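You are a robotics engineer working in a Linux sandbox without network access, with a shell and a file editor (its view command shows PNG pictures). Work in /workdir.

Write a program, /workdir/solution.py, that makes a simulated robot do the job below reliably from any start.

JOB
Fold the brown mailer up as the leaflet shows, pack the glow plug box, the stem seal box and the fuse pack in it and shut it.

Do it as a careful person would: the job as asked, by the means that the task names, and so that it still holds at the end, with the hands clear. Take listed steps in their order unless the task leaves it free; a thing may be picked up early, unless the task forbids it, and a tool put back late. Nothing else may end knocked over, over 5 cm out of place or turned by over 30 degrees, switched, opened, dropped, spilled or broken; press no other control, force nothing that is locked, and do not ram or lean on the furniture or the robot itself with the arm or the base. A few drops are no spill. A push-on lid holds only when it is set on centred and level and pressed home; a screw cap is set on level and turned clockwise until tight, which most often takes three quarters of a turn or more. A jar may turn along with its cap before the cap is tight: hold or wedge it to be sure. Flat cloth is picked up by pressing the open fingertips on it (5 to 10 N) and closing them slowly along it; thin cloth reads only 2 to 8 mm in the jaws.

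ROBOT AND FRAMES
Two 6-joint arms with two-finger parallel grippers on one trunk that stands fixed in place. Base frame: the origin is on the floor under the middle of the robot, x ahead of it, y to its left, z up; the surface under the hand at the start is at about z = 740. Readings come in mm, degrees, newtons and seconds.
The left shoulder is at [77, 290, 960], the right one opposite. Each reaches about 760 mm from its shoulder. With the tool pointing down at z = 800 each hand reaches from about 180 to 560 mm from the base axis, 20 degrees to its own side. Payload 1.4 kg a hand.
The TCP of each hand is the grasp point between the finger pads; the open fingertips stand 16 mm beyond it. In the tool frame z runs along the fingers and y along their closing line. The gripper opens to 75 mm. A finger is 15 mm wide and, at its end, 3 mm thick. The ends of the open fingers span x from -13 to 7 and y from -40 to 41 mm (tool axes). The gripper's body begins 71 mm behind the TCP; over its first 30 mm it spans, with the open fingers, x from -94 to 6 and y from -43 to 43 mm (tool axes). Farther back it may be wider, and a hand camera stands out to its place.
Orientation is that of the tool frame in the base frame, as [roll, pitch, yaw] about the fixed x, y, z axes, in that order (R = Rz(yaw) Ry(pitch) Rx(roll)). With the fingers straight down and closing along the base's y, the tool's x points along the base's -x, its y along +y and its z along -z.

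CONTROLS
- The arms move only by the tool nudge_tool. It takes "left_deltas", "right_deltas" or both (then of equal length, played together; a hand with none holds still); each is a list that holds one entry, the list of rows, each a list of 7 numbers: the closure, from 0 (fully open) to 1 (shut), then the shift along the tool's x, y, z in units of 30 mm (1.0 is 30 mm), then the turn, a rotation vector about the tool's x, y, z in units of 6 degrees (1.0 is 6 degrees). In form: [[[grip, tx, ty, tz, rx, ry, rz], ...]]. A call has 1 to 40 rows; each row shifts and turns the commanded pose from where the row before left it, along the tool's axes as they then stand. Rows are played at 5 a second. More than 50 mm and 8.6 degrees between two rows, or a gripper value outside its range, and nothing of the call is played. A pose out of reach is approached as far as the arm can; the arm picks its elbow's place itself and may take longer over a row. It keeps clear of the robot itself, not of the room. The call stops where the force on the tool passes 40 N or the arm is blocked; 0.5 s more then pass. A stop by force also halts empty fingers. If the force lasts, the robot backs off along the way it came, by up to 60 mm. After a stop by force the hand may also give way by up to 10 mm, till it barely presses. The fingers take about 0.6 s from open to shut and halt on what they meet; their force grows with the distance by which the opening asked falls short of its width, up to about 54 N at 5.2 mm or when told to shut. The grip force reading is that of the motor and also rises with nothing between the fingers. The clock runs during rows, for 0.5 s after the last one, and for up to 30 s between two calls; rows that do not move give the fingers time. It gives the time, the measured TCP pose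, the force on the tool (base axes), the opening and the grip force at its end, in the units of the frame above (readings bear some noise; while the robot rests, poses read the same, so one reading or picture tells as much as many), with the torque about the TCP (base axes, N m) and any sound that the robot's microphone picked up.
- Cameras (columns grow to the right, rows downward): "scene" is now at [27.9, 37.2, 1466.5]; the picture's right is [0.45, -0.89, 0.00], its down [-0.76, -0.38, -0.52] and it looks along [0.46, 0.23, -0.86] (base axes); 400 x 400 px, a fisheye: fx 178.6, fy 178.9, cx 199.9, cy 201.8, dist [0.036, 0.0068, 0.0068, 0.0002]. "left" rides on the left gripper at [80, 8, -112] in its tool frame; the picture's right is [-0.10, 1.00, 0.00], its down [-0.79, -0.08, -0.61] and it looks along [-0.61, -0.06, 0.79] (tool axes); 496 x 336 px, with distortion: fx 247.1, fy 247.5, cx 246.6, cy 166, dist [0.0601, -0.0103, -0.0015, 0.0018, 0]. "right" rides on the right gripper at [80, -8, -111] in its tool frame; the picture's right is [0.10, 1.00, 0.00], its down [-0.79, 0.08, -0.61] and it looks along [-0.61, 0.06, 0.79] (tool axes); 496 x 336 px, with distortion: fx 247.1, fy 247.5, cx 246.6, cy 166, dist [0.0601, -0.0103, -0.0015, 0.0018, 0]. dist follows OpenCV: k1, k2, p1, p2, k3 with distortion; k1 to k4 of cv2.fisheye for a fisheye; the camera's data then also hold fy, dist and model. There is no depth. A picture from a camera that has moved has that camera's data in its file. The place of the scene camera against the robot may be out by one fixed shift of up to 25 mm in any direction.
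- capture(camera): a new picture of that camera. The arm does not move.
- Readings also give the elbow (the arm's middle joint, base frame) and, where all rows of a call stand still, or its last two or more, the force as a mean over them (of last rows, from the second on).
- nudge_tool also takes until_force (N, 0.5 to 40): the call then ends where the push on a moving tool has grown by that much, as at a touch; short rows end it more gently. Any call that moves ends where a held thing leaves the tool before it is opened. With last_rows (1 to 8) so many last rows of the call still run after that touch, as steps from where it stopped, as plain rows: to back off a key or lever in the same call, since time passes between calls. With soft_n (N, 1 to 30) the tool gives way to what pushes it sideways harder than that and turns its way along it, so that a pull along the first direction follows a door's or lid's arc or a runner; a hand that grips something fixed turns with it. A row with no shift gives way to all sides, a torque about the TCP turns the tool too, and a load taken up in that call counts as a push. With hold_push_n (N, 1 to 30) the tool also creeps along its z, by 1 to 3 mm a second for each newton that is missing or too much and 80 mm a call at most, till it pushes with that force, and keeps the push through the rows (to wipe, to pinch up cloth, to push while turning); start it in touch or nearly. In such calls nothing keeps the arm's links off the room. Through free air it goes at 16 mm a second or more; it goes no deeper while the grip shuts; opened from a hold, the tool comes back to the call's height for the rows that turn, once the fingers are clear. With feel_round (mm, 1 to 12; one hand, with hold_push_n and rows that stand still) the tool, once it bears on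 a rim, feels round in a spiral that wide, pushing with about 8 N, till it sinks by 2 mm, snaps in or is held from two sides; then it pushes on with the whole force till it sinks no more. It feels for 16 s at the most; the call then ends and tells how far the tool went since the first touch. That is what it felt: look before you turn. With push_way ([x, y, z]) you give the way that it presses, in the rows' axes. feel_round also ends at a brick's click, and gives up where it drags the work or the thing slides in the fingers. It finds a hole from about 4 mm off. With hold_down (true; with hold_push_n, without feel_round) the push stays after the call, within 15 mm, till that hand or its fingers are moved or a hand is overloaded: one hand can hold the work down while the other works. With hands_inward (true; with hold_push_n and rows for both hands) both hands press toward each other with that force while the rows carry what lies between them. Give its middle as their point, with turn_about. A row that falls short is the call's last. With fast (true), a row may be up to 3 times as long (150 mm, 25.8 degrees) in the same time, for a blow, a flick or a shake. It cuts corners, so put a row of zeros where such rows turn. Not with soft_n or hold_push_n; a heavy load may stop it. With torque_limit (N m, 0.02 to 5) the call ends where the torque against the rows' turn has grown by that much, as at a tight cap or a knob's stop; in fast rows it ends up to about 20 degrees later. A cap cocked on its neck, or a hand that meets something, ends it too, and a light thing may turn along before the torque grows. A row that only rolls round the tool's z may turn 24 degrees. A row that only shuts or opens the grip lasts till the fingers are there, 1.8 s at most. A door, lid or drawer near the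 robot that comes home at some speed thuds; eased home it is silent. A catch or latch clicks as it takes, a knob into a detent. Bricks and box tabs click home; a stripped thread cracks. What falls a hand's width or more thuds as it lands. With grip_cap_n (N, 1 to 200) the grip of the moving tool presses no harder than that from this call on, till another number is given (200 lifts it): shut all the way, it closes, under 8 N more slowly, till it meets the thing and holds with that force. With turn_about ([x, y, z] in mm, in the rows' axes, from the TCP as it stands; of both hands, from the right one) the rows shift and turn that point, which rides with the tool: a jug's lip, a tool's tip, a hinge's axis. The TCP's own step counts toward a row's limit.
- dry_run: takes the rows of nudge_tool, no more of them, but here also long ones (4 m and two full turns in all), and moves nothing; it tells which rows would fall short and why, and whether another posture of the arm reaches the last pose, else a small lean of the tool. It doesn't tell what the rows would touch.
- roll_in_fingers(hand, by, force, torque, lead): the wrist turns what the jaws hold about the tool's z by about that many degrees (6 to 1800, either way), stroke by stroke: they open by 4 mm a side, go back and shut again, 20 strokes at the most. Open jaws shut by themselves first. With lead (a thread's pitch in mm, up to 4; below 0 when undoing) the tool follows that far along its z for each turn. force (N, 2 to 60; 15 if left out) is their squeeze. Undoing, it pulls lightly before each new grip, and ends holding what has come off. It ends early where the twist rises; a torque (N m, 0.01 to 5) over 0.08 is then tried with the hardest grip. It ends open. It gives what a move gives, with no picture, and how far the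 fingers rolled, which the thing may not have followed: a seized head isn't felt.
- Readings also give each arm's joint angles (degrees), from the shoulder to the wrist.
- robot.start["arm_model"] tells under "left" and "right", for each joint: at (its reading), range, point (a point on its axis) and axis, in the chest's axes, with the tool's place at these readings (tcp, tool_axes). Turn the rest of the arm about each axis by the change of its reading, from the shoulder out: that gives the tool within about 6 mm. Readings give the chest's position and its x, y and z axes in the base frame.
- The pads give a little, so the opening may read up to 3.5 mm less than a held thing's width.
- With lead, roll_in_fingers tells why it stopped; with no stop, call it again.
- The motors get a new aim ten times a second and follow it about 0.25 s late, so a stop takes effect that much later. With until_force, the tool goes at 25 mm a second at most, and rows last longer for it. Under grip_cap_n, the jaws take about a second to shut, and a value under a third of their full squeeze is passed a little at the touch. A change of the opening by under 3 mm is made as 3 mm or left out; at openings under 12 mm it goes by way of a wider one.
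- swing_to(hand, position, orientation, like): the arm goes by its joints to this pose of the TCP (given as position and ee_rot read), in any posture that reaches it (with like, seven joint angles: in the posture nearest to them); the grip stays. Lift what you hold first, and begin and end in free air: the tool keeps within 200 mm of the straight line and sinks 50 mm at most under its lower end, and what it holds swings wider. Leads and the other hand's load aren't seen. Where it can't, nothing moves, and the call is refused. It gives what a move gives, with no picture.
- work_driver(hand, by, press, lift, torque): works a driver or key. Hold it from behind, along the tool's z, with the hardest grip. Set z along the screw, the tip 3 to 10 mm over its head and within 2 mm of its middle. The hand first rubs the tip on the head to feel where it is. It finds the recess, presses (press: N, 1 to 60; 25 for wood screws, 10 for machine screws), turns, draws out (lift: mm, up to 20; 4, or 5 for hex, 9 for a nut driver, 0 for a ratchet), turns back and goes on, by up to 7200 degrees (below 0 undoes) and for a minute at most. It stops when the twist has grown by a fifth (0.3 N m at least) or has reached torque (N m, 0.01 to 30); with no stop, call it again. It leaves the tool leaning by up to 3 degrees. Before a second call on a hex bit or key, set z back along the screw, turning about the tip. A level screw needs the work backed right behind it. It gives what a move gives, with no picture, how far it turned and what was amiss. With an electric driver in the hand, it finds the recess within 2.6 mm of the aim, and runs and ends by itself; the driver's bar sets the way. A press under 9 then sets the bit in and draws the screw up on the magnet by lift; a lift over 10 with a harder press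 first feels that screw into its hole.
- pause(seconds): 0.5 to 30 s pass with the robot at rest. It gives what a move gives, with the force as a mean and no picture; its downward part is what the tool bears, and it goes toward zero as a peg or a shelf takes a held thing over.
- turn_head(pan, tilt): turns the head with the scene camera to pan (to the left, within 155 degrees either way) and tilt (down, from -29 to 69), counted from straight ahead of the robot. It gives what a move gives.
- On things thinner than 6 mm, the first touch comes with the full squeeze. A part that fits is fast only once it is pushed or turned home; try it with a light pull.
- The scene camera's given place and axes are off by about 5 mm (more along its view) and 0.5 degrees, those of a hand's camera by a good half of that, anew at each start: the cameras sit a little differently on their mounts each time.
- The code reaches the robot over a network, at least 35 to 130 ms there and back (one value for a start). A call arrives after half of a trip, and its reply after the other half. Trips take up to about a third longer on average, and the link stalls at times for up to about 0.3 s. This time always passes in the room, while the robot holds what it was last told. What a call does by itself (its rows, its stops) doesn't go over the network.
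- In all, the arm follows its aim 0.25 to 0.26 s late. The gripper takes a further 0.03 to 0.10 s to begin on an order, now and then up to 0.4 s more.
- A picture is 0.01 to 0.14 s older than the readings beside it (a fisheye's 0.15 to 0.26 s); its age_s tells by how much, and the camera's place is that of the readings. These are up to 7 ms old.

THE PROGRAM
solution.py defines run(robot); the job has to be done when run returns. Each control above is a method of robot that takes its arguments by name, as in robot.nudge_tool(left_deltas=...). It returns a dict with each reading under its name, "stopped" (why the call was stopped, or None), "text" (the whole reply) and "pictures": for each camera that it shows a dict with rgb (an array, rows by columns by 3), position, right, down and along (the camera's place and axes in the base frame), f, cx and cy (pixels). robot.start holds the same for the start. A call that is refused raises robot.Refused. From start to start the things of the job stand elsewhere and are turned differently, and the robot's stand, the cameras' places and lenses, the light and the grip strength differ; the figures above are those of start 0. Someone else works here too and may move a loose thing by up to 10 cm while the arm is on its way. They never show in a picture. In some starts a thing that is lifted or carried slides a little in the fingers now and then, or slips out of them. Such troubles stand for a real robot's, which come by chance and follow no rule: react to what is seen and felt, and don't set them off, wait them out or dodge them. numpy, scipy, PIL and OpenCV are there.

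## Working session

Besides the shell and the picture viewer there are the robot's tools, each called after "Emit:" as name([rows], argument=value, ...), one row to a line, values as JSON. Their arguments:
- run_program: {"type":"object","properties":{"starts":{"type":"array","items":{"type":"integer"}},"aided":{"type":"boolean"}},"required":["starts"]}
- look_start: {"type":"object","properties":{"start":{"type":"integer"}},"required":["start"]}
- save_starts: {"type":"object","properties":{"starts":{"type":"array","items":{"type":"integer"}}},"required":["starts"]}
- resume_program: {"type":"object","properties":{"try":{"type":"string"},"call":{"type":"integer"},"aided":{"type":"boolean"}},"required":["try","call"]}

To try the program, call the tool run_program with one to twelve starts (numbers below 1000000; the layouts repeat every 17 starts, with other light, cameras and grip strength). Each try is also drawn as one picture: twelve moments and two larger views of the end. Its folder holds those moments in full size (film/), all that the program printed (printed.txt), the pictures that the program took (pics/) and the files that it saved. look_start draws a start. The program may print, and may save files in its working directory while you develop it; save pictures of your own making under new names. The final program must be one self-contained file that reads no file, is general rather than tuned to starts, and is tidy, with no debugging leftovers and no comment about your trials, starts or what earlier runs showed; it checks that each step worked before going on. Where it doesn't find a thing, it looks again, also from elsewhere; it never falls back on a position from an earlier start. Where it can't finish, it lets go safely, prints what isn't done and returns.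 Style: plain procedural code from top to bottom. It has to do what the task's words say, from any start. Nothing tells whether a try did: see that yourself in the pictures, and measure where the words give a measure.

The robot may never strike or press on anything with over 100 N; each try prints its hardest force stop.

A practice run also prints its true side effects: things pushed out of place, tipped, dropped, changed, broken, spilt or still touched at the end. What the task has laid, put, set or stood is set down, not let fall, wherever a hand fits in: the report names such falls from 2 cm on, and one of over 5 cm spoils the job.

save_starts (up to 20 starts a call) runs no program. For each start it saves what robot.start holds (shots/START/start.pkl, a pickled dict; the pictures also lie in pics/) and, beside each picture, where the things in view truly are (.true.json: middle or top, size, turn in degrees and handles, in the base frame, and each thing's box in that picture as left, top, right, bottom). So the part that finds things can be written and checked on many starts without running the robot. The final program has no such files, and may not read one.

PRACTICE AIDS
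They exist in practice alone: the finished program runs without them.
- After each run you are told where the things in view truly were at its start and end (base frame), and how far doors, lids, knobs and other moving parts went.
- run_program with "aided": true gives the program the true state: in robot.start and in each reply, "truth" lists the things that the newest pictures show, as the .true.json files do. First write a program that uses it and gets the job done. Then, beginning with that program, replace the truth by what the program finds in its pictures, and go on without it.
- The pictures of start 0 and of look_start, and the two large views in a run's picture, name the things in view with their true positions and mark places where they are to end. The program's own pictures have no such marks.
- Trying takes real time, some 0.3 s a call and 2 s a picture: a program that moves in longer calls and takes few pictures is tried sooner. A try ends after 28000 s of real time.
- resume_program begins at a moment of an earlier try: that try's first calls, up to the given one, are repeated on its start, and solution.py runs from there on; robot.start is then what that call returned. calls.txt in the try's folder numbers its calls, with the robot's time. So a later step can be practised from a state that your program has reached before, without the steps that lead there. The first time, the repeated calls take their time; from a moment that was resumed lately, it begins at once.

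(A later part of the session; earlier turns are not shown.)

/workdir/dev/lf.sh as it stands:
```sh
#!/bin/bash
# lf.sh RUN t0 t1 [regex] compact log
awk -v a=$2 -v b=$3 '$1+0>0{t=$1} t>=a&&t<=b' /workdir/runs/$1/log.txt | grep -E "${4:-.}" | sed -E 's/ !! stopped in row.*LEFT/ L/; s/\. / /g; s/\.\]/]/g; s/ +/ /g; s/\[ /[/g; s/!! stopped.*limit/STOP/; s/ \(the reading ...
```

```bash
cd /workdir && for d in runs/070_* runs/062_*; do echo "## $d"; grep -E "scoop_side" $d/log.txt | sed -E 's/\. / /g; s/\.\]/]/g; s/ +/ /g; s/\[ /[/g' | cut -c1-170 | awk 'NR%3!=2'; done; cat src/20_vision.py | head -150
```

```text
## runs/070_start1751
540 scoop_side r[276 -8 15] e[1 0 -1] F[-0 1 -2] o0 l[-72 -65 67] e[-4 1 -2] F[-2 -2 1] o2 box(377,2,-89 z12 t6) B=54 F=84 Lo=3
543 scoop_side r[223 -3 36] e[2 5 -4] F[-3 -2 3] o0 l[-70 -66 55] e[-2 -0 1] F[6 3 -4] o3 box(378,5,-89) F=90 Lo=0 Ri=8 Ro=13 Rt=9
## runs/070_start1752
685 scoop_side r[275 -8 16] e[0 -0 -0] F[0 1 -2] o0 l[-72 -66 67] e[-5 1 -2] F[-2 -3 1] o2 box(380,3,-89 z13 t7) B=54 F=83 Lo=4
688 scoop_side r[220 -8 38] e[-1 -0 -2] F[-1 0 3] o0 l[-65 -65 56] e[3 2 2] F[3 2 -1] o2 box(382,-2,-90 z4 t2) F=87 Lo=1 Ri=7 Ro=15 Rt=8
938 scoop_side l[-278 -12 15] e[-3 -4 -1] F[1 1 -2] o0 r[64 -67 65] e[5 -3 -4] F[3 -2 1] o2 box(410,13,-94 z14 t4)
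941 scoop_side l[-223 -8 37] e[-2 -0 -3] F[2 -2 3] o0 r[56 -64 56] e[-3 0 2] F[-2 2 -1] o2 box(416,17,-94 z3 t1) Li=7 Lo=16 Lt=8
## runs/070_start1754
701 scoop_side r[278 -8 15] e[3 0 -1] F[-0 -1 -1] o0 l[-72 -66 66] e[-5 0 -3] F[-1 -2 1] o3 box(379,1,-89 z13 t6) B=54 F=84 Lo=4
704 scoop_side r[222 -7 39] e[1 1 -1] F[-2 -1 3] o0 l[-65 -66 55] e[1 0 1] F[3 2 -2] o3 box(380,-1,-90 z3 t1) F=88 Lo=1 Ri=7 Ro=15 Rt=8
903 scoop_side l[-277 -9 17] e[-2 -1 1] F[-0 0 -1] o0 r[62 -63 67] e[3 -2 -2] F[2 -2 1] o2 box(409,3,-93 z2 t1)
906 scoop_side l[-222 -7 39] e[-1 1 -1] F[2 -3 3] o0 r[52 -60 62] e[-6 0 8] F[-7 2 -19] o2 box(413,12,-93)
## runs/070_start1755
626 scoop_side r[276 -7 17] e[1 1 1] F[-1 0 -2] o0 l[-70 -66 66] e[-2 2 -3] F[-1 -1 2] o2 box(380,0,-89 z12 t6) B=54 F=84 Lo=4
629 scoop_side r[221 -5 39] e[0 3 -1] F[-2 -2 3] o0 l[-65 -69 55] e[2 -0 1] F[3 2 -2] o2 box(379,-1,-90 z2 t1) F=88 Lo=1 Ri=7 Ro=15 Rt=8
## runs/070_start1756
576 scoop_side r[278 -9 17] e[3 -1 1] F[0 2 -2] o0 l[-73 -67 67] e[-4 -1 -2] F[-2 -3 1] o2 box(377,0,-89 z13 t7) B=54 F=83 Lo=3
579 scoop_side r[224 -6 38] e[4 2 -2] F[-3 -1 3] o0 l[-71 -68 54] e[-3 -2 0] F[4 3 -1] o2 box(379,5,-89) F=89 Lo=0 Ri=8 Ro=13 Rt=8
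772 scoop_side l[-279 -8 14] e[-4 -0 -2] F[-0 0 -2] o0 r[64 -64 65] e[5 -3 -4] F[2 -3 2] o2 box(412,7,-94 z12 t3)
775 scoop_side l[-223 -7 38] e[-2 1 -2] F[3 -2 3] o0 r[57 -62 56] e[-1 -1 2] F[-3 3 -5] o2 box(417,9,-94) Li=7 Lo=15 Lt=8
## runs/070_start1759
646 scoop_side r[278 -9 14] e[3 -1 -2] F[-1 1 -1] o0 l[-72 -65 66] e[-4 0 -3] F[-3 -2 1] o2 box(376,2,-89 z11 t6) B=55 F=85 Lo=4
649 scoop_side r[223 -7 37] e[2 1 -3] F[-3 -1 3] o0 l[-66 -65 55] e[1 -0 1] F[4 2 -2] o2 box(377,-1,-90 z2 t1) F=89 Lo=1 Ri=7 Ro=15 Rt=8
910 scoop_side l[-279 -8 17] e[-4 -0 1] F[0 1 -1] o0 r[63 -66 65] e[5 -3 -4] F[2 -3 2] o2 box(410,4,-93 z13 t4)
913 scoop_side l[-224 -7 37] e[-3 1 -3] F[2 -2 4] o0 r[56 -62 56] e[-3 1 2] F[-2 2 -1] o2 box(417,8,-93 z3 t1) Li=6 Lo=14 Lt=7
## runs/070_start1761
718 scoop_side r[278 -11 14] e[3 -3 -2] F[1 1 -2] o0 l[-74 -68 67] e[-5 0 -2] F[-1 -3 1] o3 box(379,1,-89 z12 t6) B=55 F=84 Lo=3
721 scoop_side r[223 -8 39] e[2 0 -1] F[-1 -1 3] o0 l[-68 -67 57] e[1 1 3] F[4 2 -1] o3 box(381,-2,-89 z3 t1) F=88 Lo=1 Ri=7 Ro=14 Rt=8
895 scoop_side l[-278 -10 15] e[-3 -2 -1] F[1 1 -1] o0 r[63 -67 66] e[5 -4 -3] F[2 -2 2] o3 box(409,4,-93 z15 t4)
898 scoop_side l[-223 -8 39] e[-3 0 -1] F[3 -2 3] o0 r[56 -63 55] e[-1 -1 1] F[-3 3 -1] o3 box(415,8,-93 z3 t1) F=89 Li=6 Lo=14 Lt=7
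## runs/070_start1766
645 scoop_side r[274 -9 16] e[-1 -1 0] F[-0 0 -1] o0 l[-71 -65 64] e[-4 -1 -5] F[-1 -2 1] o3 box(377,4,-89 z11 t5) B=54 F=85 Lo=3
648 scoop_side r[219 -7 40] e[-2 1 -0] F[-2 -1 3] o0 l[-65 -63 54] e[3 1 -0] F[2 2 -1] o3 box(380,0,-89 z3 t1) B=55 F=88 Lo=1 Ri=8 Ro=17 Rt=8
## runs/062_start1735
580 scoop_side r[275 -11 16] e[-0 -3 0] F[-0 -0 -2] o0 l[-70 -66 67] e[-4 3 -2] F[-2 -2 1] o3 box(381,4,-89 z13 t7) F=84 Lo=4
583 scoop_side r[219 -7 39] e[-2 1 -1] F[-1 -2 4] o0 l[-64 -66 56] e[2 3 2] F[3 2 -1] o3 box(382,0,-90 z4 t2) F=87 Lo=1 Ri=7 Ro=16 Rt=8
725 scoop_side l[-280 -12 14] e[-5 -4 -2] F[-1 2 -2] o0 r[64 -67 65] e[5 -4 -4] F[2 -3 2] o2 box(409,9,-93 z12 t4) F=89
728 scoop_side l[-224 -7 37] e[-3 1 -3] F[2 -2 3] o0 r[62 -64 55] e[3 -1 1] F[-5 2 -2] o2 box(415,5,-93) F=90 Li=7 Lo=13 Lt=8
## runs/062_start1737
732 scoop_side r[274 -10 15] e[-1 -2 -1] F[-1 1 -2] o0 l[-73 -66 67] e[-6 -0 -2] F[-1 -3 2] o2 box(378,2,-90 z12 t6) B=55 F=84 Lo=4
735 scoop_side r[218 -9 41] e[-2 -1 1] F[-1 -1 4] o0 l[-69 -68 55] e[-2 -2 1] F[3 3 -4] o2 box(377,1,-90 z2 t1) F=89 Lo=1 Ri=7 Ro=15 Rt=8
## runs/062_start1738
696 scoop_side r[277 -7 16] e[2 1 0] F[-0 -0 -2] o0 l[-74 -63 66] e[-6 3 -3] F[-2 -1 1] o3 box(381,3,-89 z12 t6) B=54 F=85 Lo=4
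698 scoop_side r[222 -5 41] e[1 3 1] F[-1 -1 4] o0 l[-67 -63 56] e[1 4 2] F[1 2 -2] o3 box(382,-1,-90 z3 t1) F=88 Lo=1 Ri=7 Ro=15 Rt=8
## runs/062_start1742
648 scoop_side r[279 -9 14] e[4 -1 -2] F[-1 0 -1] o0 l[-74 -64 66] e[-6 0 -3] F[-2 -4 0] o3 box(378,2,-89 z12 t6) F=84 Lo=3
651 scoop_side r[222 -8 37] e[1 0 -3] F[-2 -2 3] o0 l[-69 -64 55] e[-1 0 1] F[2 1 -2] o3 box(378,0,-90 z2 t1) F=89 Lo=1 Ri=7 Ro=14 Rt=8
873 scoop_side l[-279 -9 14] e[-4 -1 -2] F[-0 1 -2] o0 r[65 -64 64] e[5 1 -5] F[2 -3 -0] o3 box(414,8,-94 z11 t5) B=74 F=85 Rbe=86 Rfe=88 Ri=65 Ro=53 Rt=47
876 scoop_side l[-225 -6 36] e[-5 2 -4] F[2 -2 3] o0 r[59 -57 56] e[-1 7 2] F[-2 4 -7] o3 box(424,11,-93 z3 t2) F=84 Li=7 Lo=13 Lt=7
## runs/062_start1746
723 scoop_side r[278 -10 15] e[3 -2 -1] F[-0 0 -2] o0 l[-71 -64 66] e[-3 -1 -3] F[-2 -3 1] o3 box(378,2,-90 z12 t6) F=84 Lo=3
726 scoop_side r[223 -8 39] e[2 -0 -1] F[-3 -2 3] o0 l[-65 -63 56] e[3 1 2] F[3 3 -1] o3 box(380,0,-90 z3 t1) F=88 Lo=1 Ri=7 Ro=14 Rt=8
890 scoop_side l[-279 -10 15] e[-4 -2 -1] F[-1 1 -1] o0 r[66 -66 66] e[7 -6 -3] F[2 -3 1] o2 box(407,9,-93 z12 t4)
894 scoop_side l[-223 -8 37] e[-3 0 -3] F[2 -3 4] o0 r[60 -64 56] e[1 -4 2] F[-3 3 -4] o2 box(412,11,-94) Li=7 Lo=15 Lt=8
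## runs/062_start1748
704 scoop_side r[275 -8 14] e[-0 -0 -2] F[-1 -0 -2] o0 l[-71 -67 65] e[-5 1 -4] F[-2 -3 1] o3 box(378,4,-89 z12 t6) F=84 Lo=3
706 scoop_side r[221 -7 39] e[0 1 -1] F[-2 -1 4] o0 l[-65 -66 54] e[1 1 0] F[2 2 -2] o3 box(379,1,-90 z2 t1) B=56 F=88 Lo=1 Ri=8 Ro=15 Rt=8
861 scoop_side l[-278 -10 15] e[-3 -2 -1] F[-1 1 -2] o0 r[64 -66 64] e[4 -3 -5] F[3 -3 1] o3 box(412,10,-94 z14 t4)
864 scoop_side l[-224 -8 37] e[-3 0 -3] F[3 -2 3] o0 r[57 -63 54] e[-3 0 0] F[-3 2 -1] o3 box(418,14,-94 z2 t1) Li=7 Lo=15 Lt=8
## runs/062_start1749
631 scoop_side r[274 -8 14] e[-1 -0 -2] F[-1 0 -2] o0 l[-73 -66 66] e[-5 0 -3] F[-1 -2 1] o2 box(379,2,-89 z12 t6) F=84 Lo=4
634 scoop_side r[220 -7 37] e[-1 1 -3] F[-2 -0 4] o0 l[-67 -64 55] e[1 2 1] F[2 2 -2] o2 box(382,-1,-90 z3 t1) F=88 Lo=1 Ri=7 Ro=16 Rt=8
## runs/062_start1750
540 scoop_side r[276 -11 14] e[1 -3 -2] F[0 1 -2] o0 l[-72 -65 67] e[-3 1 -2] F[-1 -1 1] o3 box(377,1,-90 z13 t6) B=55 F=84 Lo=4
543 scoop_side r[221 -10 39] e[1 -2 -1] F[-2 -2 4] o0 l[-67 -64 56] e[2 1 2] F[2 2 -2] o3 box(379,-1,-90 z3 t2) F=88 Lo=1 Ri=7 Ro=15 Rt=8
688 scoop_side l[-279 -10 17] e[-4 -2 1] F[0 1 -2] o0 r[62 -64 66] e[4 -2 -3] F[2 -3 2] o3 box(411,7,-93 z13 t4)
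691 scoop_side l[-222 -9 36] e[-2 -1 -4] F[2 -3 3] o0 r[57 -62 55] e[-2 -0 1] F[-3 3 -2] o3 box(416,9,-93 z2 t1) Li=7 Lo=15 Lt=8


# ---------------------------------------------------------------- the mailer's shape

def mirrored(half):
    return half + [(-x, y) for x, y in half[::-1]]


def arc(x, y, radius, first, last):
    return [(x + radius * cos(a), y + radius * sin(a)) for a in np.linspace(first, last, 5)]


def blank_panels():
    """For each panel: its parent, its direction from the crease, the crease's place, its outline."""
    ear = [(99.8, 64), (152, 64), (157, 68), (157, 116), (133, 130), (99.8, 132)]
    wing = [(92, 137), (100, 138), (110, 141.5), (120, 147.5), (130, 155.5), (140, 166), (150, 179),
            (155.5, 188), (155.5, 225), (92, 248)]
    inner = [(183, 58.6), (253, 56), (253, 44), (256, 42), (256, 22), (253, 20)]
    panels = {
        "bottom": (None, Y, 0, mirrored([(103, -61.5), (103, 61.5)])),
        "front": ("bottom", -Y, 61.5, mirrored(arc(0, -134.5, 11, 80, 0) + [(100, -134.5), (100, -61.5)])),
        "back": ("bottom", Y, 61.5, mirrored([(100, 61.5), (100, 134.5)])),
        "lid": ("back", Y, 134.5, mirrored([(92, 134.5), (92, 254)])),
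        "tuck": ("lid", Y, 254, mirrored([(88, 254)] + arc(76, 308, 12, 0, 90))),
    }
    for side in HANDS:
        for name, parent, crease, outline in [
            ("front ear", "front", 99.8, [(x, -y) for x, y in ear]),
            ("back ear", "back", 99.8, ear),
            ("wing", "lid", 92, wing),
            ("outer", "bottom", 103, [(103, -63), (176.3, -63), (176.3, 63), (103, 63)]),
            ("top", ("outer", side), 176.3, [(176.3, -58.8), (183, -58.8), (183, 58.8), (176.3, 58.8)]),
            ("inner", ("top", side), 183, inner + [(x, -y) for x, y in inner[::-1]]),
        ]:
            panels[name, side] = parent, side * X, crease, [(side * x, y) for x, y in outline]
    return panels


def rim_points():
    """Points all round every panel: the panel's number, the point, and the direction along the rim."""
    found = []
    for number, (_, _, _, outline) in enumerate(PANELS.values()):
        corners = np.array(outline, float)
        following = np.roll(corners, -1, 0)
        sense = np.sign(np.sum(corners[:, 0] * following[:, 1] - corners[:, 1] * following[:, 0]))
        for a, b in zip(corners, following):
            count = max(1, round(np.linalg.norm(b - a) / 3))
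            found += [[number, *(a + (b - a) * (i + 0.5) / count), 0, *(sense * unit(b - a)), 0] for i in range(count)]
    found = np.array(found)
    return found[:, 0].astype(int), found[:, 1:4], found[:, 4:]


PANELS = blank_panels()
BLANK = [outline for _, _, _, outline in PANELS.values()]
RIM_PANEL, RIM_POINT, RIM_ALONG = rim_points()


def panel_frames(folds, box=(0, 0, 0), height=0.0):
    """Turn and shift that take each panel from the flat blank to its folded place."""
    frames = {"bottom": (rot(box[2] * Z), vec(box[0], box[1], height))}
    for name, (parent, outward, crease, _) in PANELS.items():
        if parent:
            hinge = outward * crease + 1.5 * Z
            fold = rot(np.cross(outward, Z) * folds.get(name, 0))
            turned, shift = frames[parent]
            frames[name] = turned @ fold, shift + turned @ (hinge - fold @ hinge)
    return frames


def on_panel(name, point, folds):
    """Where a point of the flat blank lies in the box frame when the mailer is folded so."""
    turned, shift = panel_frames(folds)[name]
    return turned @ vec(*point) + shift


def on_panels(frames, numbers, points):
    turns, shifts = (np.array([frames[name][i] for name in PANELS]) for i in (0, 1))
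    return np.einsum("nij,nj->ni", turns[numbers], points) + shifts[numbers]


# ---------------------------------------------------------------- cameras

def project(picture, camera, points):
    seen = (points - camera[0]) @ camera[1]
    k = picture["dist"]
    if picture["model"] == "fisheye":
        radius = np.hypot(seen[..., 0], seen[..., 1]) + 1e-9
        angle = np.arctan2(radius, seen[..., 2])
        scale = angle * np.polyval([k[3], k[2], k[1], k[0], 1], angle ** 2) / radius
        x, y = seen[..., 0] * scale, seen[..., 1] * scale
    else:
        a, b = (np.clip(seen[..., i] / np.maximum(seen[..., 2], 1e-3), -1.6, 1.6) for i in (0, 1))
        square = a * a + b * b
        scale = np.polyval([k[4], k[1], k[0], 1], square)
        x = a * scale + 2 * k[2] * a * b + k[3] * (square + 2 * a * a)
        y = b * scale + k[2] * (square + 2 * b * b) + 2 * k[3] * a * b
    return np.stack([picture["f"] * x + picture["cx"], picture["fy"] * y + picture["cy"]], -1)


def given_camera(picture):
    u, _, v = np.linalg.svd(np.column_stack([picture["right"], picture["down"], picture["along"]]))
    return vec(*picture["position"]), u @ v


def mounted_camera(view, calibration):
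    """A hand camera's pose relative to the hand as it is read, with its mount corrected."""
    place, axes = view["camera"]
    mount = arm_errors(view["side"], calibration)[1]
    return place + view["tool"] @ mount[:3], rot(view["tool"] @ mount[3:]) @ axes


def true_camera(view, calibration):
    if not view["side"]:
        place, axes = view["camera"]
        return place + calibration[30:33], rot(calibration[33:36]) @ axes
    place, axes = mounted_camera(view, calibration)
    turned, shift = arm_shift(view["side"], view["angles"], calibration)
    return turned @ place + shift, turned @ axes


def take_view(side):
    """A picture from a hand's camera or, with side 0, from the head's."""
    name = HANDS.get(side, "scene")
    reply = now["robot"].capture(camera=name)
    picture = reply["pictures"][name]
    view = {"side": side, "picture": picture, "camera": given_camera(picture), "edges": card_edges(picture)}
    if side:
        view["tcp"], view["tool"], view["angles"] = read_pose(side, now["reading"])
    keep_view(view, reply)  #dev
    return view


def colours(picture):
    """Warmth (red over blue), purpleness (red and blue over green) and brightness of each pixel."""
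    red, green, blue = cv2.split(cv2.GaussianBlur(picture["rgb"].astype(np.float32), (0, 0), 0.6) + 2)
    light = red + green + blue
    return (red - blue) / light, (red + blue - 2 * green) / light, light


def sample(image, pixels):
    height, width = image.shape[:2]
    columns, rows = np.clip(np.round(pixels).astype(int), 0, [width - 1, height - 1]).T
    return image[rows, columns]


def card_edges(picture):
    """Pixels and outward normals along the border between brown card and the bare table."""
    nothing = np.zeros((0, 2)), np.zeros((0, 2))
    warm, purple, light = colours(picture)
    brown = (warm > 0.09) & (warm < 0.26) & (np.abs(purple + 0.02) < 0.06) & (light > 200)
```

```bash
cd /workdir && sed -n 150,381p src/20_vision.py
```

```text
    brown = (warm > 0.09) & (warm < 0.26) & (np.abs(purple + 0.02) < 0.06) & (light > 200)
    solid = cv2.erode(brown.astype(np.uint8), np.ones((5, 5)))
    if solid.sum() < 50:
        return nothing
    card = [np.median(channel[solid > 0]) for channel in (warm, purple, light)]
    grey = (cv2.dilate(solid, np.ones((25, 25))) > 0) & (warm < card[0] - 0.09) & (light > 0.5 * card[2])
    if grey.sum() < 50:
        return nothing
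    table = [np.median(channel[grey]) for channel in (warm, purple)]
    share = (warm - table[0]) / (card[0] - table[0])
    is_card = (np.abs(share - 1) < 0.4) & (np.abs(purple - card[1]) < 0.05) & (light > 0.3 * card[2])
    is_table = (np.abs(share) < 0.35) & (np.abs(purple - table[1]) < 0.04) & (np.abs(light / card[2] - 0.95) < 0.5)
    fine = cv2.resize(np.clip(share, 0, 1), None, fx=4, fy=4, interpolation=cv2.INTER_LINEAR) > 0.5
    lines = [(line[:, 0] + 0.5) / 4 - 0.5
             for line in cv2.findContours(fine.astype(np.uint8), cv2.RETR_LIST, cv2.CHAIN_APPROX_NONE)[0]
             if len(line) > 60]
    pixels = np.vstack([line[::6] for line in lines])
    along = np.vstack([(np.roll(line, -8, 0) - np.roll(line, 8, 0))[::6] for line in lines])
    normals = np.c_[-along[:, 1], along[:, 0]] / (np.linalg.norm(along, axis=1)[:, None] + 1e-9)
    good = (pixels > 3).all(1) & (pixels < vec(*light.shape[::-1]) - 4).all(1)
    good &= sample(is_card, pixels - 4 * normals)
    good &= sample(is_table, pixels + 2.5 * normals) & sample(is_table, pixels + 4 * normals)
    return pixels[good] + normals[good] / 8, normals[good]


def silhouette(picture, camera, frames):
    """The rim points that stand out against the background: panel, flat point, pixel, normal."""
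    height, width = picture["rgb"].shape[:2]
    under, over = (on_panels(frames, RIM_PANEL, RIM_POINT + level * Z) for level in (0, 3))
    low, high = project(picture, camera, under), project(picture, camera, over)
    covered = np.zeros((2 * height, 2 * width), np.uint8)
    for number in range(len(PANELS)):
        for face in (low, high):
            cv2.fillPoly(covered, [np.int32((face[RIM_PANEL == number] * 2 + 0.5) * 16)], 1, shift=4)
    along = project(picture, camera, on_panels(frames, RIM_PANEL, RIM_POINT + RIM_ALONG)) - low
    along *= (np.sign(np.sum((over - under) * (camera[0] - under), 1)) / (np.linalg.norm(along, axis=1) + 1e-9))[:, None]
    normals = np.c_[-along[:, 1], along[:, 0]]
    upper = np.sum((high - low) * normals, 1)[:, None] > 0
    points, pixels = RIM_POINT + 3 * Z * upper, np.where(upper, high, low)
    seen = (under - camera[0]) @ camera[1]
    good = (seen[:, 2] > 0.55 * np.linalg.norm(seen, axis=1)) & (pixels > -30).all(1)
    good &= (pixels < [width + 30, height + 30]).all(1)
    for gap in (1.5, 3):
        good &= sample(covered, (pixels + gap * normals) * 2 + 0.5) == 0
    return RIM_PANEL[good], points[good], pixels[good], normals[good]


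def fit_outline(views, state, guess, spread, reaches, also=None):
    """Fit unknowns so that the mailer's outline lies on the edges in the views.

    state(unknowns) gives the panels' frames and a camera pose for each view. Returns the unknowns,
    their covariance and the number of edge points that agree in the end.
    """
    values, prior, scale = guess, np.linalg.inv(spread), np.sqrt(np.diag(spread)) / 100
    for reach in reaches:
        frames, cameras = state(values)
        nudged = [state(values + step) for step in np.diag(scale)]
        weight, pull, agreeing = prior.copy(), prior @ (guess - values), 0
        for number, view in enumerate(views):
            picture, (edges, edge_normals) = view["picture"], view["edges"]
            panels, points, pixels, normals = silhouette(picture, cameras[number], frames)
            if len(pixels) < 5 or len(edges) < 5:
                continue
            far, nearest = cKDTree(np.c_[pixels, reach * normals]).query(np.c_[edges, reach * edge_normals])
            misses = np.sum((edges - pixels[nearest]) * normals[nearest], 1)
            trust = (far < 1.5 * reach + 3) * np.clip(1 - (misses / reach) ** 2, 0, 1) ** 2 / (4 + reach ** 2)
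            slopes = np.array([np.sum((project(picture, c[number], on_panels(f, panels, points)) - pixels) * normals, 1)
                               for f, c in nudged])[:, nearest] / scale[:, None]
            weight += (slopes * trust) @ slopes.T
            pull += slopes @ (trust * misses)
            agreeing += np.sum((trust > 0) & (np.abs(misses) < 1.5))
        if also:
            misses = also(values)
            slopes = np.array([misses - also(values + step) for step in np.diag(scale)]) / scale[:, None]
            weight += slopes @ slopes.T
            pull += slopes @ misses
        values = values + np.linalg.solve(weight, pull)
    return values, np.linalg.inv(weight), agreeing


def fingertip_pixels(views):
    """Where the two open fingertips end in a hand's pictures; None if they don't stand out."""
    light = np.median([view["picture"]["rgb"].sum(-1) for view in views], 0).astype(np.float32)
    found = []
    for column, row in np.int32(project(views[0]["picture"], views[0]["camera"], fingertip_points(views[0]))):
        patch = cv2.resize(light[row - 20:row + 25, column - 22:column + 22], None, fx=4, fy=4)
        dark, bright = np.percentile(patch[-40:], 10), np.median(patch[:20])
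        _, labels, stats, _ = cv2.connectedComponentsWithStats(np.uint8(patch < (dark + bright) / 2))
        if bright < 1.3 * dark or len(stats) < 2:
            return None
        rows, columns = np.nonzero(labels == 1 + np.argmax(stats[1:, cv2.CC_STAT_AREA]))
        found.append(vec(columns[rows < rows.min() + 6].mean() + 0.5, rows.min()) / 4 + [column - 22.5, row - 20.5])
    return np.array(found)


def fingertip_points(view):
    return view["tcp"] + np.array([[6.8, -39, 13], [6.8, 39, 13]]) @ view["tool"].T


def calibrate(views):
    """Refine the arms' and cameras' errors and the blank's place from views of it. Tells whether they fit."""
    tips = []
    for side in HANDS:
        own = [view for view in views if view["side"] == side]
        pixels = fingertip_pixels(own)
        if pixels is not None:
            tips.append((own[0], pixels))

    def fingertip_misses(values):
        return np.ravel([pixels - project(view["picture"], mounted_camera(view, values), fingertip_points(view))
                         for view, pixels in tips]) / 0.4

    def state(values):
        return panel_frames({}, values[36:], TABLE), [true_camera(view, values) for view in views]

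    spread = np.diag(vec(*np.zeros(36), 15, 15, 3) ** 2)
    spread[:36, :36] = now["doubt"]
    values, spread, agreeing = fit_outline(views, state, np.r_[now["calibration"], now["box"]], spread,
                                           (45, 35, 25, 18, 12, 8, 5, 4, 3), fingertip_misses)
    note("calibrated", agreeing, sum(len(v["edges"][0]) for v in views), len(tips), fingertip_misses(values), values[36:])  #dev
    fits = agreeing > 0.3 * sum(len(view["edges"][0]) for view in views)
    if fits:
        now["calibration"], now["box"], now["doubt"] = values[:36], values[36:], spread[:36, :36]
    return fits


ARM_GUESS = [0, -0.4, 1.25, -0.3, 0, 0] + [0] * 6 + [1, 0, -3.8]
ARM_DOUBT = [0.4, 0.1, 0.15, 2.5, 2, 2.5] + [3] * 3 + [0.4] * 3 + [1.2, 1.2, 0.8]
FIRST_GUESS = vec(*ARM_GUESS, *ARM_GUESS, 0, 0, 0, 0, 0, 0)
FIRST_DOUBT = np.diag(vec(*ARM_DOUBT, *ARM_DOUBT, 15, 15, 15, 0.7, 0.7, 0.7) ** 2)


CELL = 4.0
GROUND = np.stack(np.meshgrid(np.arange(0, 950, CELL), np.arange(-700, 700, CELL), [TABLE], indexing="ij"), -1)[:, :, 0]


def on_table(view, image, height=0.0):
    """An image from the head camera, laid out on the cells of the table."""
    pixels = np.float32(project(view["picture"], true_camera(view, now["calibration"]), GROUND + height * Z))
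    return cv2.remap(np.float32(image), pixels[..., 0], pixels[..., 1], cv2.INTER_LINEAR)


def grown(cells, by):
    """A map of the table's cells, grown by so many mm; below zero it shrinks."""
    if by < 0:
        return ~grown(~cells, -by)
    return cv2.distanceTransform(np.uint8(~cells), cv2.DIST_L2, 5) * CELL <= by


def footprint(outlines, place):
    """The table's cells under outlines that lie at x, y and a turn."""
    cells = np.zeros(GROUND.shape[:2], np.uint8)
    for outline in outlines:
        corners = np.array(outline) @ rot(place[2] * Z)[:2, :2].T + place[:2] - GROUND[0, 0, :2]
        cv2.fillPoly(cells, [np.int32(np.round(corners / CELL))[:, ::-1]], 1)
    return cells > 0


def share_under(cells, outlines, turn, margin=0.0):
    """For outlines laid on each cell of the table at a turn: the share of them that lies on marked cells."""
    shape = np.float32(grown(footprint(outlines, vec(*GROUND[100, 100, :2], turn)), margin)[:201, :201])
    return cv2.filter2D(np.float32(cells), -1, shape / shape.sum(), borderType=cv2.BORDER_REPLICATE)


def card_pixels(picture):
    warm, purple, light = colours(picture)
    return (warm > 0.085) & (warm < 0.32) & (np.abs(purple + 0.02) < 0.06) & (light > 60)


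def find_blank(view):
    """The flat blank's place and turn, from the brown cells of the table; None if it isn't seen."""
    brown = grown(grown(on_table(view, card_pixels(view["picture"]), 3) > 0.5, -12), 12)
    best = (0.75, None)
    for yaw in range(-180, 180, 3):
        shares = share_under(brown, BLANK, yaw)
        if shares.max() > best[0]:
            best = shares.max(), vec(*GROUND.reshape(-1, 3)[shares.argmax(), :2], yaw)
    return best[1]


def mailer_pixels(view, folds, box):
    """The pixels that the mailer covers in a view if it lies and is folded so."""
    camera, covered = true_camera(view, now["calibration"]), np.zeros(view["picture"]["rgb"].shape[:2], np.uint8)
    pixels = project(view["picture"], camera, on_panels(panel_frames(folds, box, TABLE), RIM_PANEL, RIM_POINT))
    for number in range(len(PANELS)):
        cv2.fillPoly(covered, [np.int32(pixels[RIM_PANEL == number] * 16)], 1, shift=4)
    return covered > 0


def climb(gain, place, steps):
    """The best place and turn that is found by trying ever shorter steps in all directions."""
    for step in steps:
        place = max((place + step * (vec(*way) - 1) * (1, 1, 0.5) for way in np.ndindex(3, 3, 3)), key=gain)
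    return place


def measure(views, doubts, slack=(15, 15, 5), reaches=(25, 18, 12, 8, 5, 4, 3)):
    """Update the mailer's place, and the folds named in doubts, from views."""
    names = list(doubts)
    cameras = [true_camera(view, now["calibration"]) for view in views]

    def state(values):
        return panel_frames({**now["folds"], **dict(zip(names, values[3:]))}, values[:3], TABLE), cameras

    guess = np.r_[now["box"], [now["folds"].get(name, 0) for name in names]]
    values, spread, agreeing = fit_outline(views, state, guess, np.diag(vec(*slack, *doubts.values()) ** 2), reaches)
    now["box"] = values[:3]
    now["folds"].update(zip(names, values[3:]))
    note("measured", now["box"], {(k if isinstance(k, str) else k[0] + "-+"[k[1] > 0]): round(v) for k, v in zip(names, values[3:])}, agreeing, "of", sum(len(view["edges"][0]) for view in views))  #dev


def locate(doubts):
    """Find the mailer anew with the head camera, even if it was moved far, and measure the folds in doubts."""
    view = take_view(0)
    card = card_pixels(view["picture"])

    def gain(box):
        return np.sum(2 * card[mailer_pixels(view, now["folds"], box)] - 1)

    found = climb(gain, now["box"], (32, 32, 16, 16, 16, 8, 8, 4))
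    if gain(found) > 1.15 * gain(now["box"]):
        note("moved", now["box"], found)  #dev
        now["box"] = found
    measure([view], doubts)
    return view


def sticks_out(view, folds):
    """The share of brown in that part of a view which the mailer would cover only if it had these other folds."""
    expected = cv2.dilate(np.uint8(mailer_pixels(view, now["folds"], now["box"])), np.ones((9, 9))) > 0
    beyond = mailer_pixels(view, {**now["folds"], **folds}, now["box"]) & ~expected
    return np.sum(card_pixels(view["picture"]) & beyond) / (beyond.sum() + 30)
```

```bash
cd /workdir && dev/lf.sh 070_start1755 640 760 | head -60; echo; dev/lf.sh 070_start1766 665 740 | head -40
```

```text
643 release_fr l[-66 -68 54] e[1 1 -0] F[0 3 -1] o46 box(379,0,-90) F=74 Lo=0
645 release_fr l[-91 -66 96] e[0 3 -2] F[-0 0 2] o46 
measured [379.5 -0.1 -89.9] {'back': 53, 'outer+': 41} 217 of 271
=== MARK ears t 652.5 (379,0,-90) Lbe=88 Lfe=87 B=54 Rbe=92 Ro=39 Rfe=88 F=74 own [379 -0 -90]
661 hold_front r[51 -78 52] e[1 -2 -0] F[-1 0 -1] o50 
663 hold_front r[50 -77 51] e[0 -1 -1] F[-3 2 -0] o2 box(379,2,-89) B=55 F=73
665 hold_front r[49 -57 55] e[-1 5 1] F[-3 2 -2] o2 box(383,1,-90 z2 t1) F=87
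measured [383.1 0.4 -90.1] {'back': 53} 179 of 256
671 clamp_ears l[-76 44 84] e[-0 -1 1] F[-0 0 -2] o75 box(382,1,-90 z2 t1)
673 clamp_ears l[-76 44 71] e[-1 -1 -5] F[-1 -1 -10] o75 B=50 Lbe=90
677 clamp_ears l[-74 -9 72] e[1 -3 -2] F[4 -2 -13] o74 box(382,1,-90 z1 t1) B=92 F=88 Lbe=98 Lfe=88 Lw=-5 lid=-3
678 clamp_ears l[-74 2 74] e[2 -1 -3] F[1 3 -12] o74 B=85 Lbe=99 Lfe=87 Lw=-1 lid=-2
679 clamp_ears l[-73 2 73] e[2 0 -1] F[1 -0 -15] o75 box(383,0,-90) B=84 Lfe=88
681 release_fr r[51 -67 53] e[0 2 -1] F[-1 1 -0] o46 B=83 F=89
682 release_fr r[63 -67 100] e[-1 3 -2] F[1 0 2] o46 
694 lock_right r[224 -13 28] e[-1 -5 0] F[-1 -2 3] o0 
700 roll_side r[86 -9 96] e[-1 -1 5] F[-10 4 -13] o55 Lfe=89 Rbe=94 Rfe=104 Ri=13 Ro=91 Rt=26
703 roll_side r[66 10 84] e[-23 18 47] F[-7 5 -19] o46 box(394,17,-85) B=86 Lbe=131 Lfe=110 Lw=-7 lid=-1 Rbe=100 Rfe=111 Ri=11 Rt=52 STOP at 47 N
704 move l[-75 6 72] e[0 4 -2] F[3 -4 -13] o74 Lbe=130 Lw=-6
705 lock_right l[-77 9 69] e[-1 7 -5] F[1 0 -14] o60 B=88 Lbe=126 Lfe=100 Lw=-4 Rbe=105 Rfe=105
707 straddle_s r[69 12 79] e[-16 20 67] F[-4 4 -16] o36 box(394,18,-85) Lbe=127 Lw=-5 Rbe=103 Rfe=103 Ri=14 Rt=60 STOP at 45 N
708 move l[-76 9 69] e[-1 7 -5] F[4 -2 -16] o60 Lfe=101 Lw=-4 Rbe=100 Rfe=100 Rt=61
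711 straddle_s r[70 12 78] e[-28 20 66] F[-5 5 -16] o33 Lbe=128 Lfe=100 Lw=-5 Rbe=97 Rfe=96 Ri=16 Ro=90 Rt=63 STOP at 43 N
712 move l[-76 9 69] e[-1 7 -5] F[2 -0 -13] o60 Rbe=95 Rfe=95 Ri=15
714 straddle_s r[77 18 77] e[-23 26 65] F[-3 5 -12] o0 box(396,20,-84) F=90 Lbe=127 Lw=-4 Rbe=92 Rfe=91 Ri=12 Rt=71 STOP at 56 N
715 move l[-76 9 70] e[-1 7 -4] F[1 1 -12] o59 Lw=-5 Rt=72
716 straddle_s r[91 19 77] e[-9 27 65] F[-3 3 -14] o22 Lbe=128 Lfe=99 Ri=11 Rt=93 STOP at 47 N
717 move l[-53 9 70] e[-1 7 -4] F[4 -3 -16] o59 Lfe=100 Rt=92
718 straddle_s r[90 20 76] e[-9 2 58] F[-1 4 -16] o22 Lfe=99 Rt=95 STOP at 47 N
719 move l[-53 9 70] e[-1 7 -4] F[1 -2 -13] o60 
720 pinch_unde r[93 20 75] e[3 0 -0] F[-2 4 -18] o15 Rt=97
722 pinch_unde r[95 20 75] e[4 0 -1] F[-3 4 -16] o9 Rt=99
723 pinch_unde r[93 20 75] e[2 1 -1] F[-3 5 -17] o15 Rfe=90
724 pinch_unde r[93 20 75] e[2 1 -1] F[-2 5 -18] o15 
726 pinch_unde r[94 20 75] e[3 0 -1] F[-5 6 -15] o9 
727 pinch_unde r[91 19 75] e[1 -0 -1] F[-5 6 -15] o15 
728 pinch_unde r[91 19 75] e[1 -0 -1] F[-5 5 -14] o15 
730 pinch_unde r[94 20 75] e[4 0 -1] F[-2 2 -13] o6 
731 pinch_unde r[91 20 75] e[0 0 -1] F[-2 3 -15] o15 
732 pinch_unde r[91 20 75] e[0 0 -1] F[-2 3 -15] o15 
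734 pinch_unde r[90 20 73] e[-0 1 -3] F[-1 0 -6] o0 Ri=14 Rt=96
736 pinch_unde r[87 22 75] e[-3 2 -0] F[1 0 -2] o15 Rbe=89 Ri=15 Ro=88 Rt=97
737 pinch_unde r[86 21 73] e[-4 1 -0] F[-1 1 -9] o15 Ri=17 Rt=98
739 pinch_unde r[86 21 72] e[-4 1 -2] F[-1 0 -7] o8 Ro=89
741 pinch_unde r[84 21 74] e[-7 2 0] F[1 1 -2] o15 Ri=18 Ro=88 Rt=97
742 pinch_unde r[84 21 74] e[-7 2 0] F[0 -0 -2] o15 
744 pinch_unde r[84 21 74] e[-7 2 0] F[1 -2 -2] o9 Ri=16 Rt=94
745 pinch_unde r[82 22 74] e[-8 2 0] F[-1 1 -2] o15 Rfe=89 Ri=18
746 pinch_unde r[82 22 74] e[-8 2 0] F[1 0 -2] o15 
748 pinch_unde r[83 22 74] e[-7 2 -0] F[2 -1 -2] o7 Ri=16 Ro=87 Rt=91
749 pinch_unde r[81 22 75] e[-9 2 1] F[2 -0 -1] o15 Ri=18 Ro=86
750 pinch_unde r[81 22 75] e[-9 2 1] F[0 0 -1] o15 
752 pinch_unde r[84 22 74] e[-7 3 0] F[0 1 -1] o0 Ri=16 Rt=87
753 pinch_unde r[80 23 75] e[-10 4 2] F[-1 2 -2] o15 Ri=18 Ro=83 Rt=89
754 pinch_unde r[81 22 73] e[-10 3 1] F[-1 2 -11] o15 Ri=25 Rt=85
756 pinch_unde r[83 23 72] e[-8 3 0] F[-0 1 -9] o7 Ri=26 Rt=84
758 pinch_unde r[79 23 74] e[-11 4 3] F[2 -0 -4] o14 Ri=24 Rt=85
759 pinch_unde r[79 23 74] e[-11 4 3] F[1 1 -4] o14 Rt=86
760 pinch_unde r[79 24 75] e[-11 4 3] F[-1 2 -1] o9 Ri=19 Ro=84 Rt=88

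665 release_fr l[-90 -63 94] e[1 1 -4] F[-0 1 2] o46 
measured [378.1 1.6 -90 ] {'back': 55, 'outer+': 41} 235 of 388
=== MARK ears t 672.6 (380,2,-90) Lbe=90 Lfe=88 B=55 F=74 Rbe=92 Ro=40 Rfe=88 own [378 2 -90]
681 hold_front r[50 -80 51] e[-0 -4 -1] F[-2 3 -0] o50 
683 hold_front r[47 -77 52] e[-3 -1 0] F[-2 1 -0] o2 box(379,2,-90) F=72 Ro=39
685 hold_front r[47 -58 56] e[-3 4 2] F[-2 2 -0] o2 box(382,0,-90) B=56 F=87
measured [380.5 -0.8 -90 ] {'back': 55} 176 of 358
692 clamp_ears l[-74 41 86] e[2 -2 1] F[1 -0 -1] o75 box(381,0,-90)
693 clamp_ears l[-73 44 71] e[2 2 -5] F[-1 -2 -11] o75 B=50 Lbe=96
697 clamp_ears l[-71 -8 73] e[4 -2 -1] F[2 -2 -14] o75 B=91 Lbe=101 Lfe=89 Lw=-4 lid=-3
699 clamp_ears l[-72 4 75] e[4 1 -2] F[1 3 -12] o75 B=83 Lfe=88 Lw=-1 lid=-2
700 clamp_ears l[-71 4 74] e[4 2 -0] F[2 -1 -15] o75 F=88 Lbe=99 Lfe=90
702 release_fr r[46 -65 55] e[-3 2 1] F[1 -1 -1] o46 B=81 F=90
703 release_fr r[58 -64 101] e[-5 3 -2] F[-0 0 2] o46 
715 lock_right r[220 -16 28] e[-5 -8 -0] F[-2 -1 3] o0 box(381,-1,-90) B=80 F=91 lid=-1
721 roll_side r[85 -13 97] e[-2 -5 6] F[-11 4 -12] o55 box(381,0,-90) Rbe=94 Rfe=109 Ri=11 Ro=91 Rt=26
725 roll_side r[83 -3 42] e[-6 5 5] F[-3 -1 -6] o30 box(381,5,-90) B=81 Lbe=107 Lfe=98 Rbe=93 Rfe=93 Ri=79 Ro=90 Rt=68
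726 lock_right l[-72 5 72] e[3 3 -3] F[0 3 -13] o59 box(382,5,-90) B=90 Lbe=106 Rbe=92 Rfe=90
729 straddle_s r[81 -8 15] e[-4 -0 3] F[-1 1 -2] o39 Rbe=90 Ri=86 Ro=88 Rt=71
731 straddle_s r[92 -8 12] e[-5 0 -0] F[-1 2 2] o16 box(382,6,-90) Lbe=107 Lfe=99 Ri=107 Ro=90 Rt=68
733 straddle_s r[94 -8 12] e[-5 0 0] F[-1 1 1] o8 Lbe=108 lid=0 Ri=113 Rt=67
734 straddle_s r[93 -7 13] e[-7 1 1] F[-2 2 -2] o22 Ri=105 Rt=64
737 straddle_s r[98 14 18] e[-2 -4 0] F[-0 2 -3] o15 Lbe=109 Lfe=100 Ri=111
```

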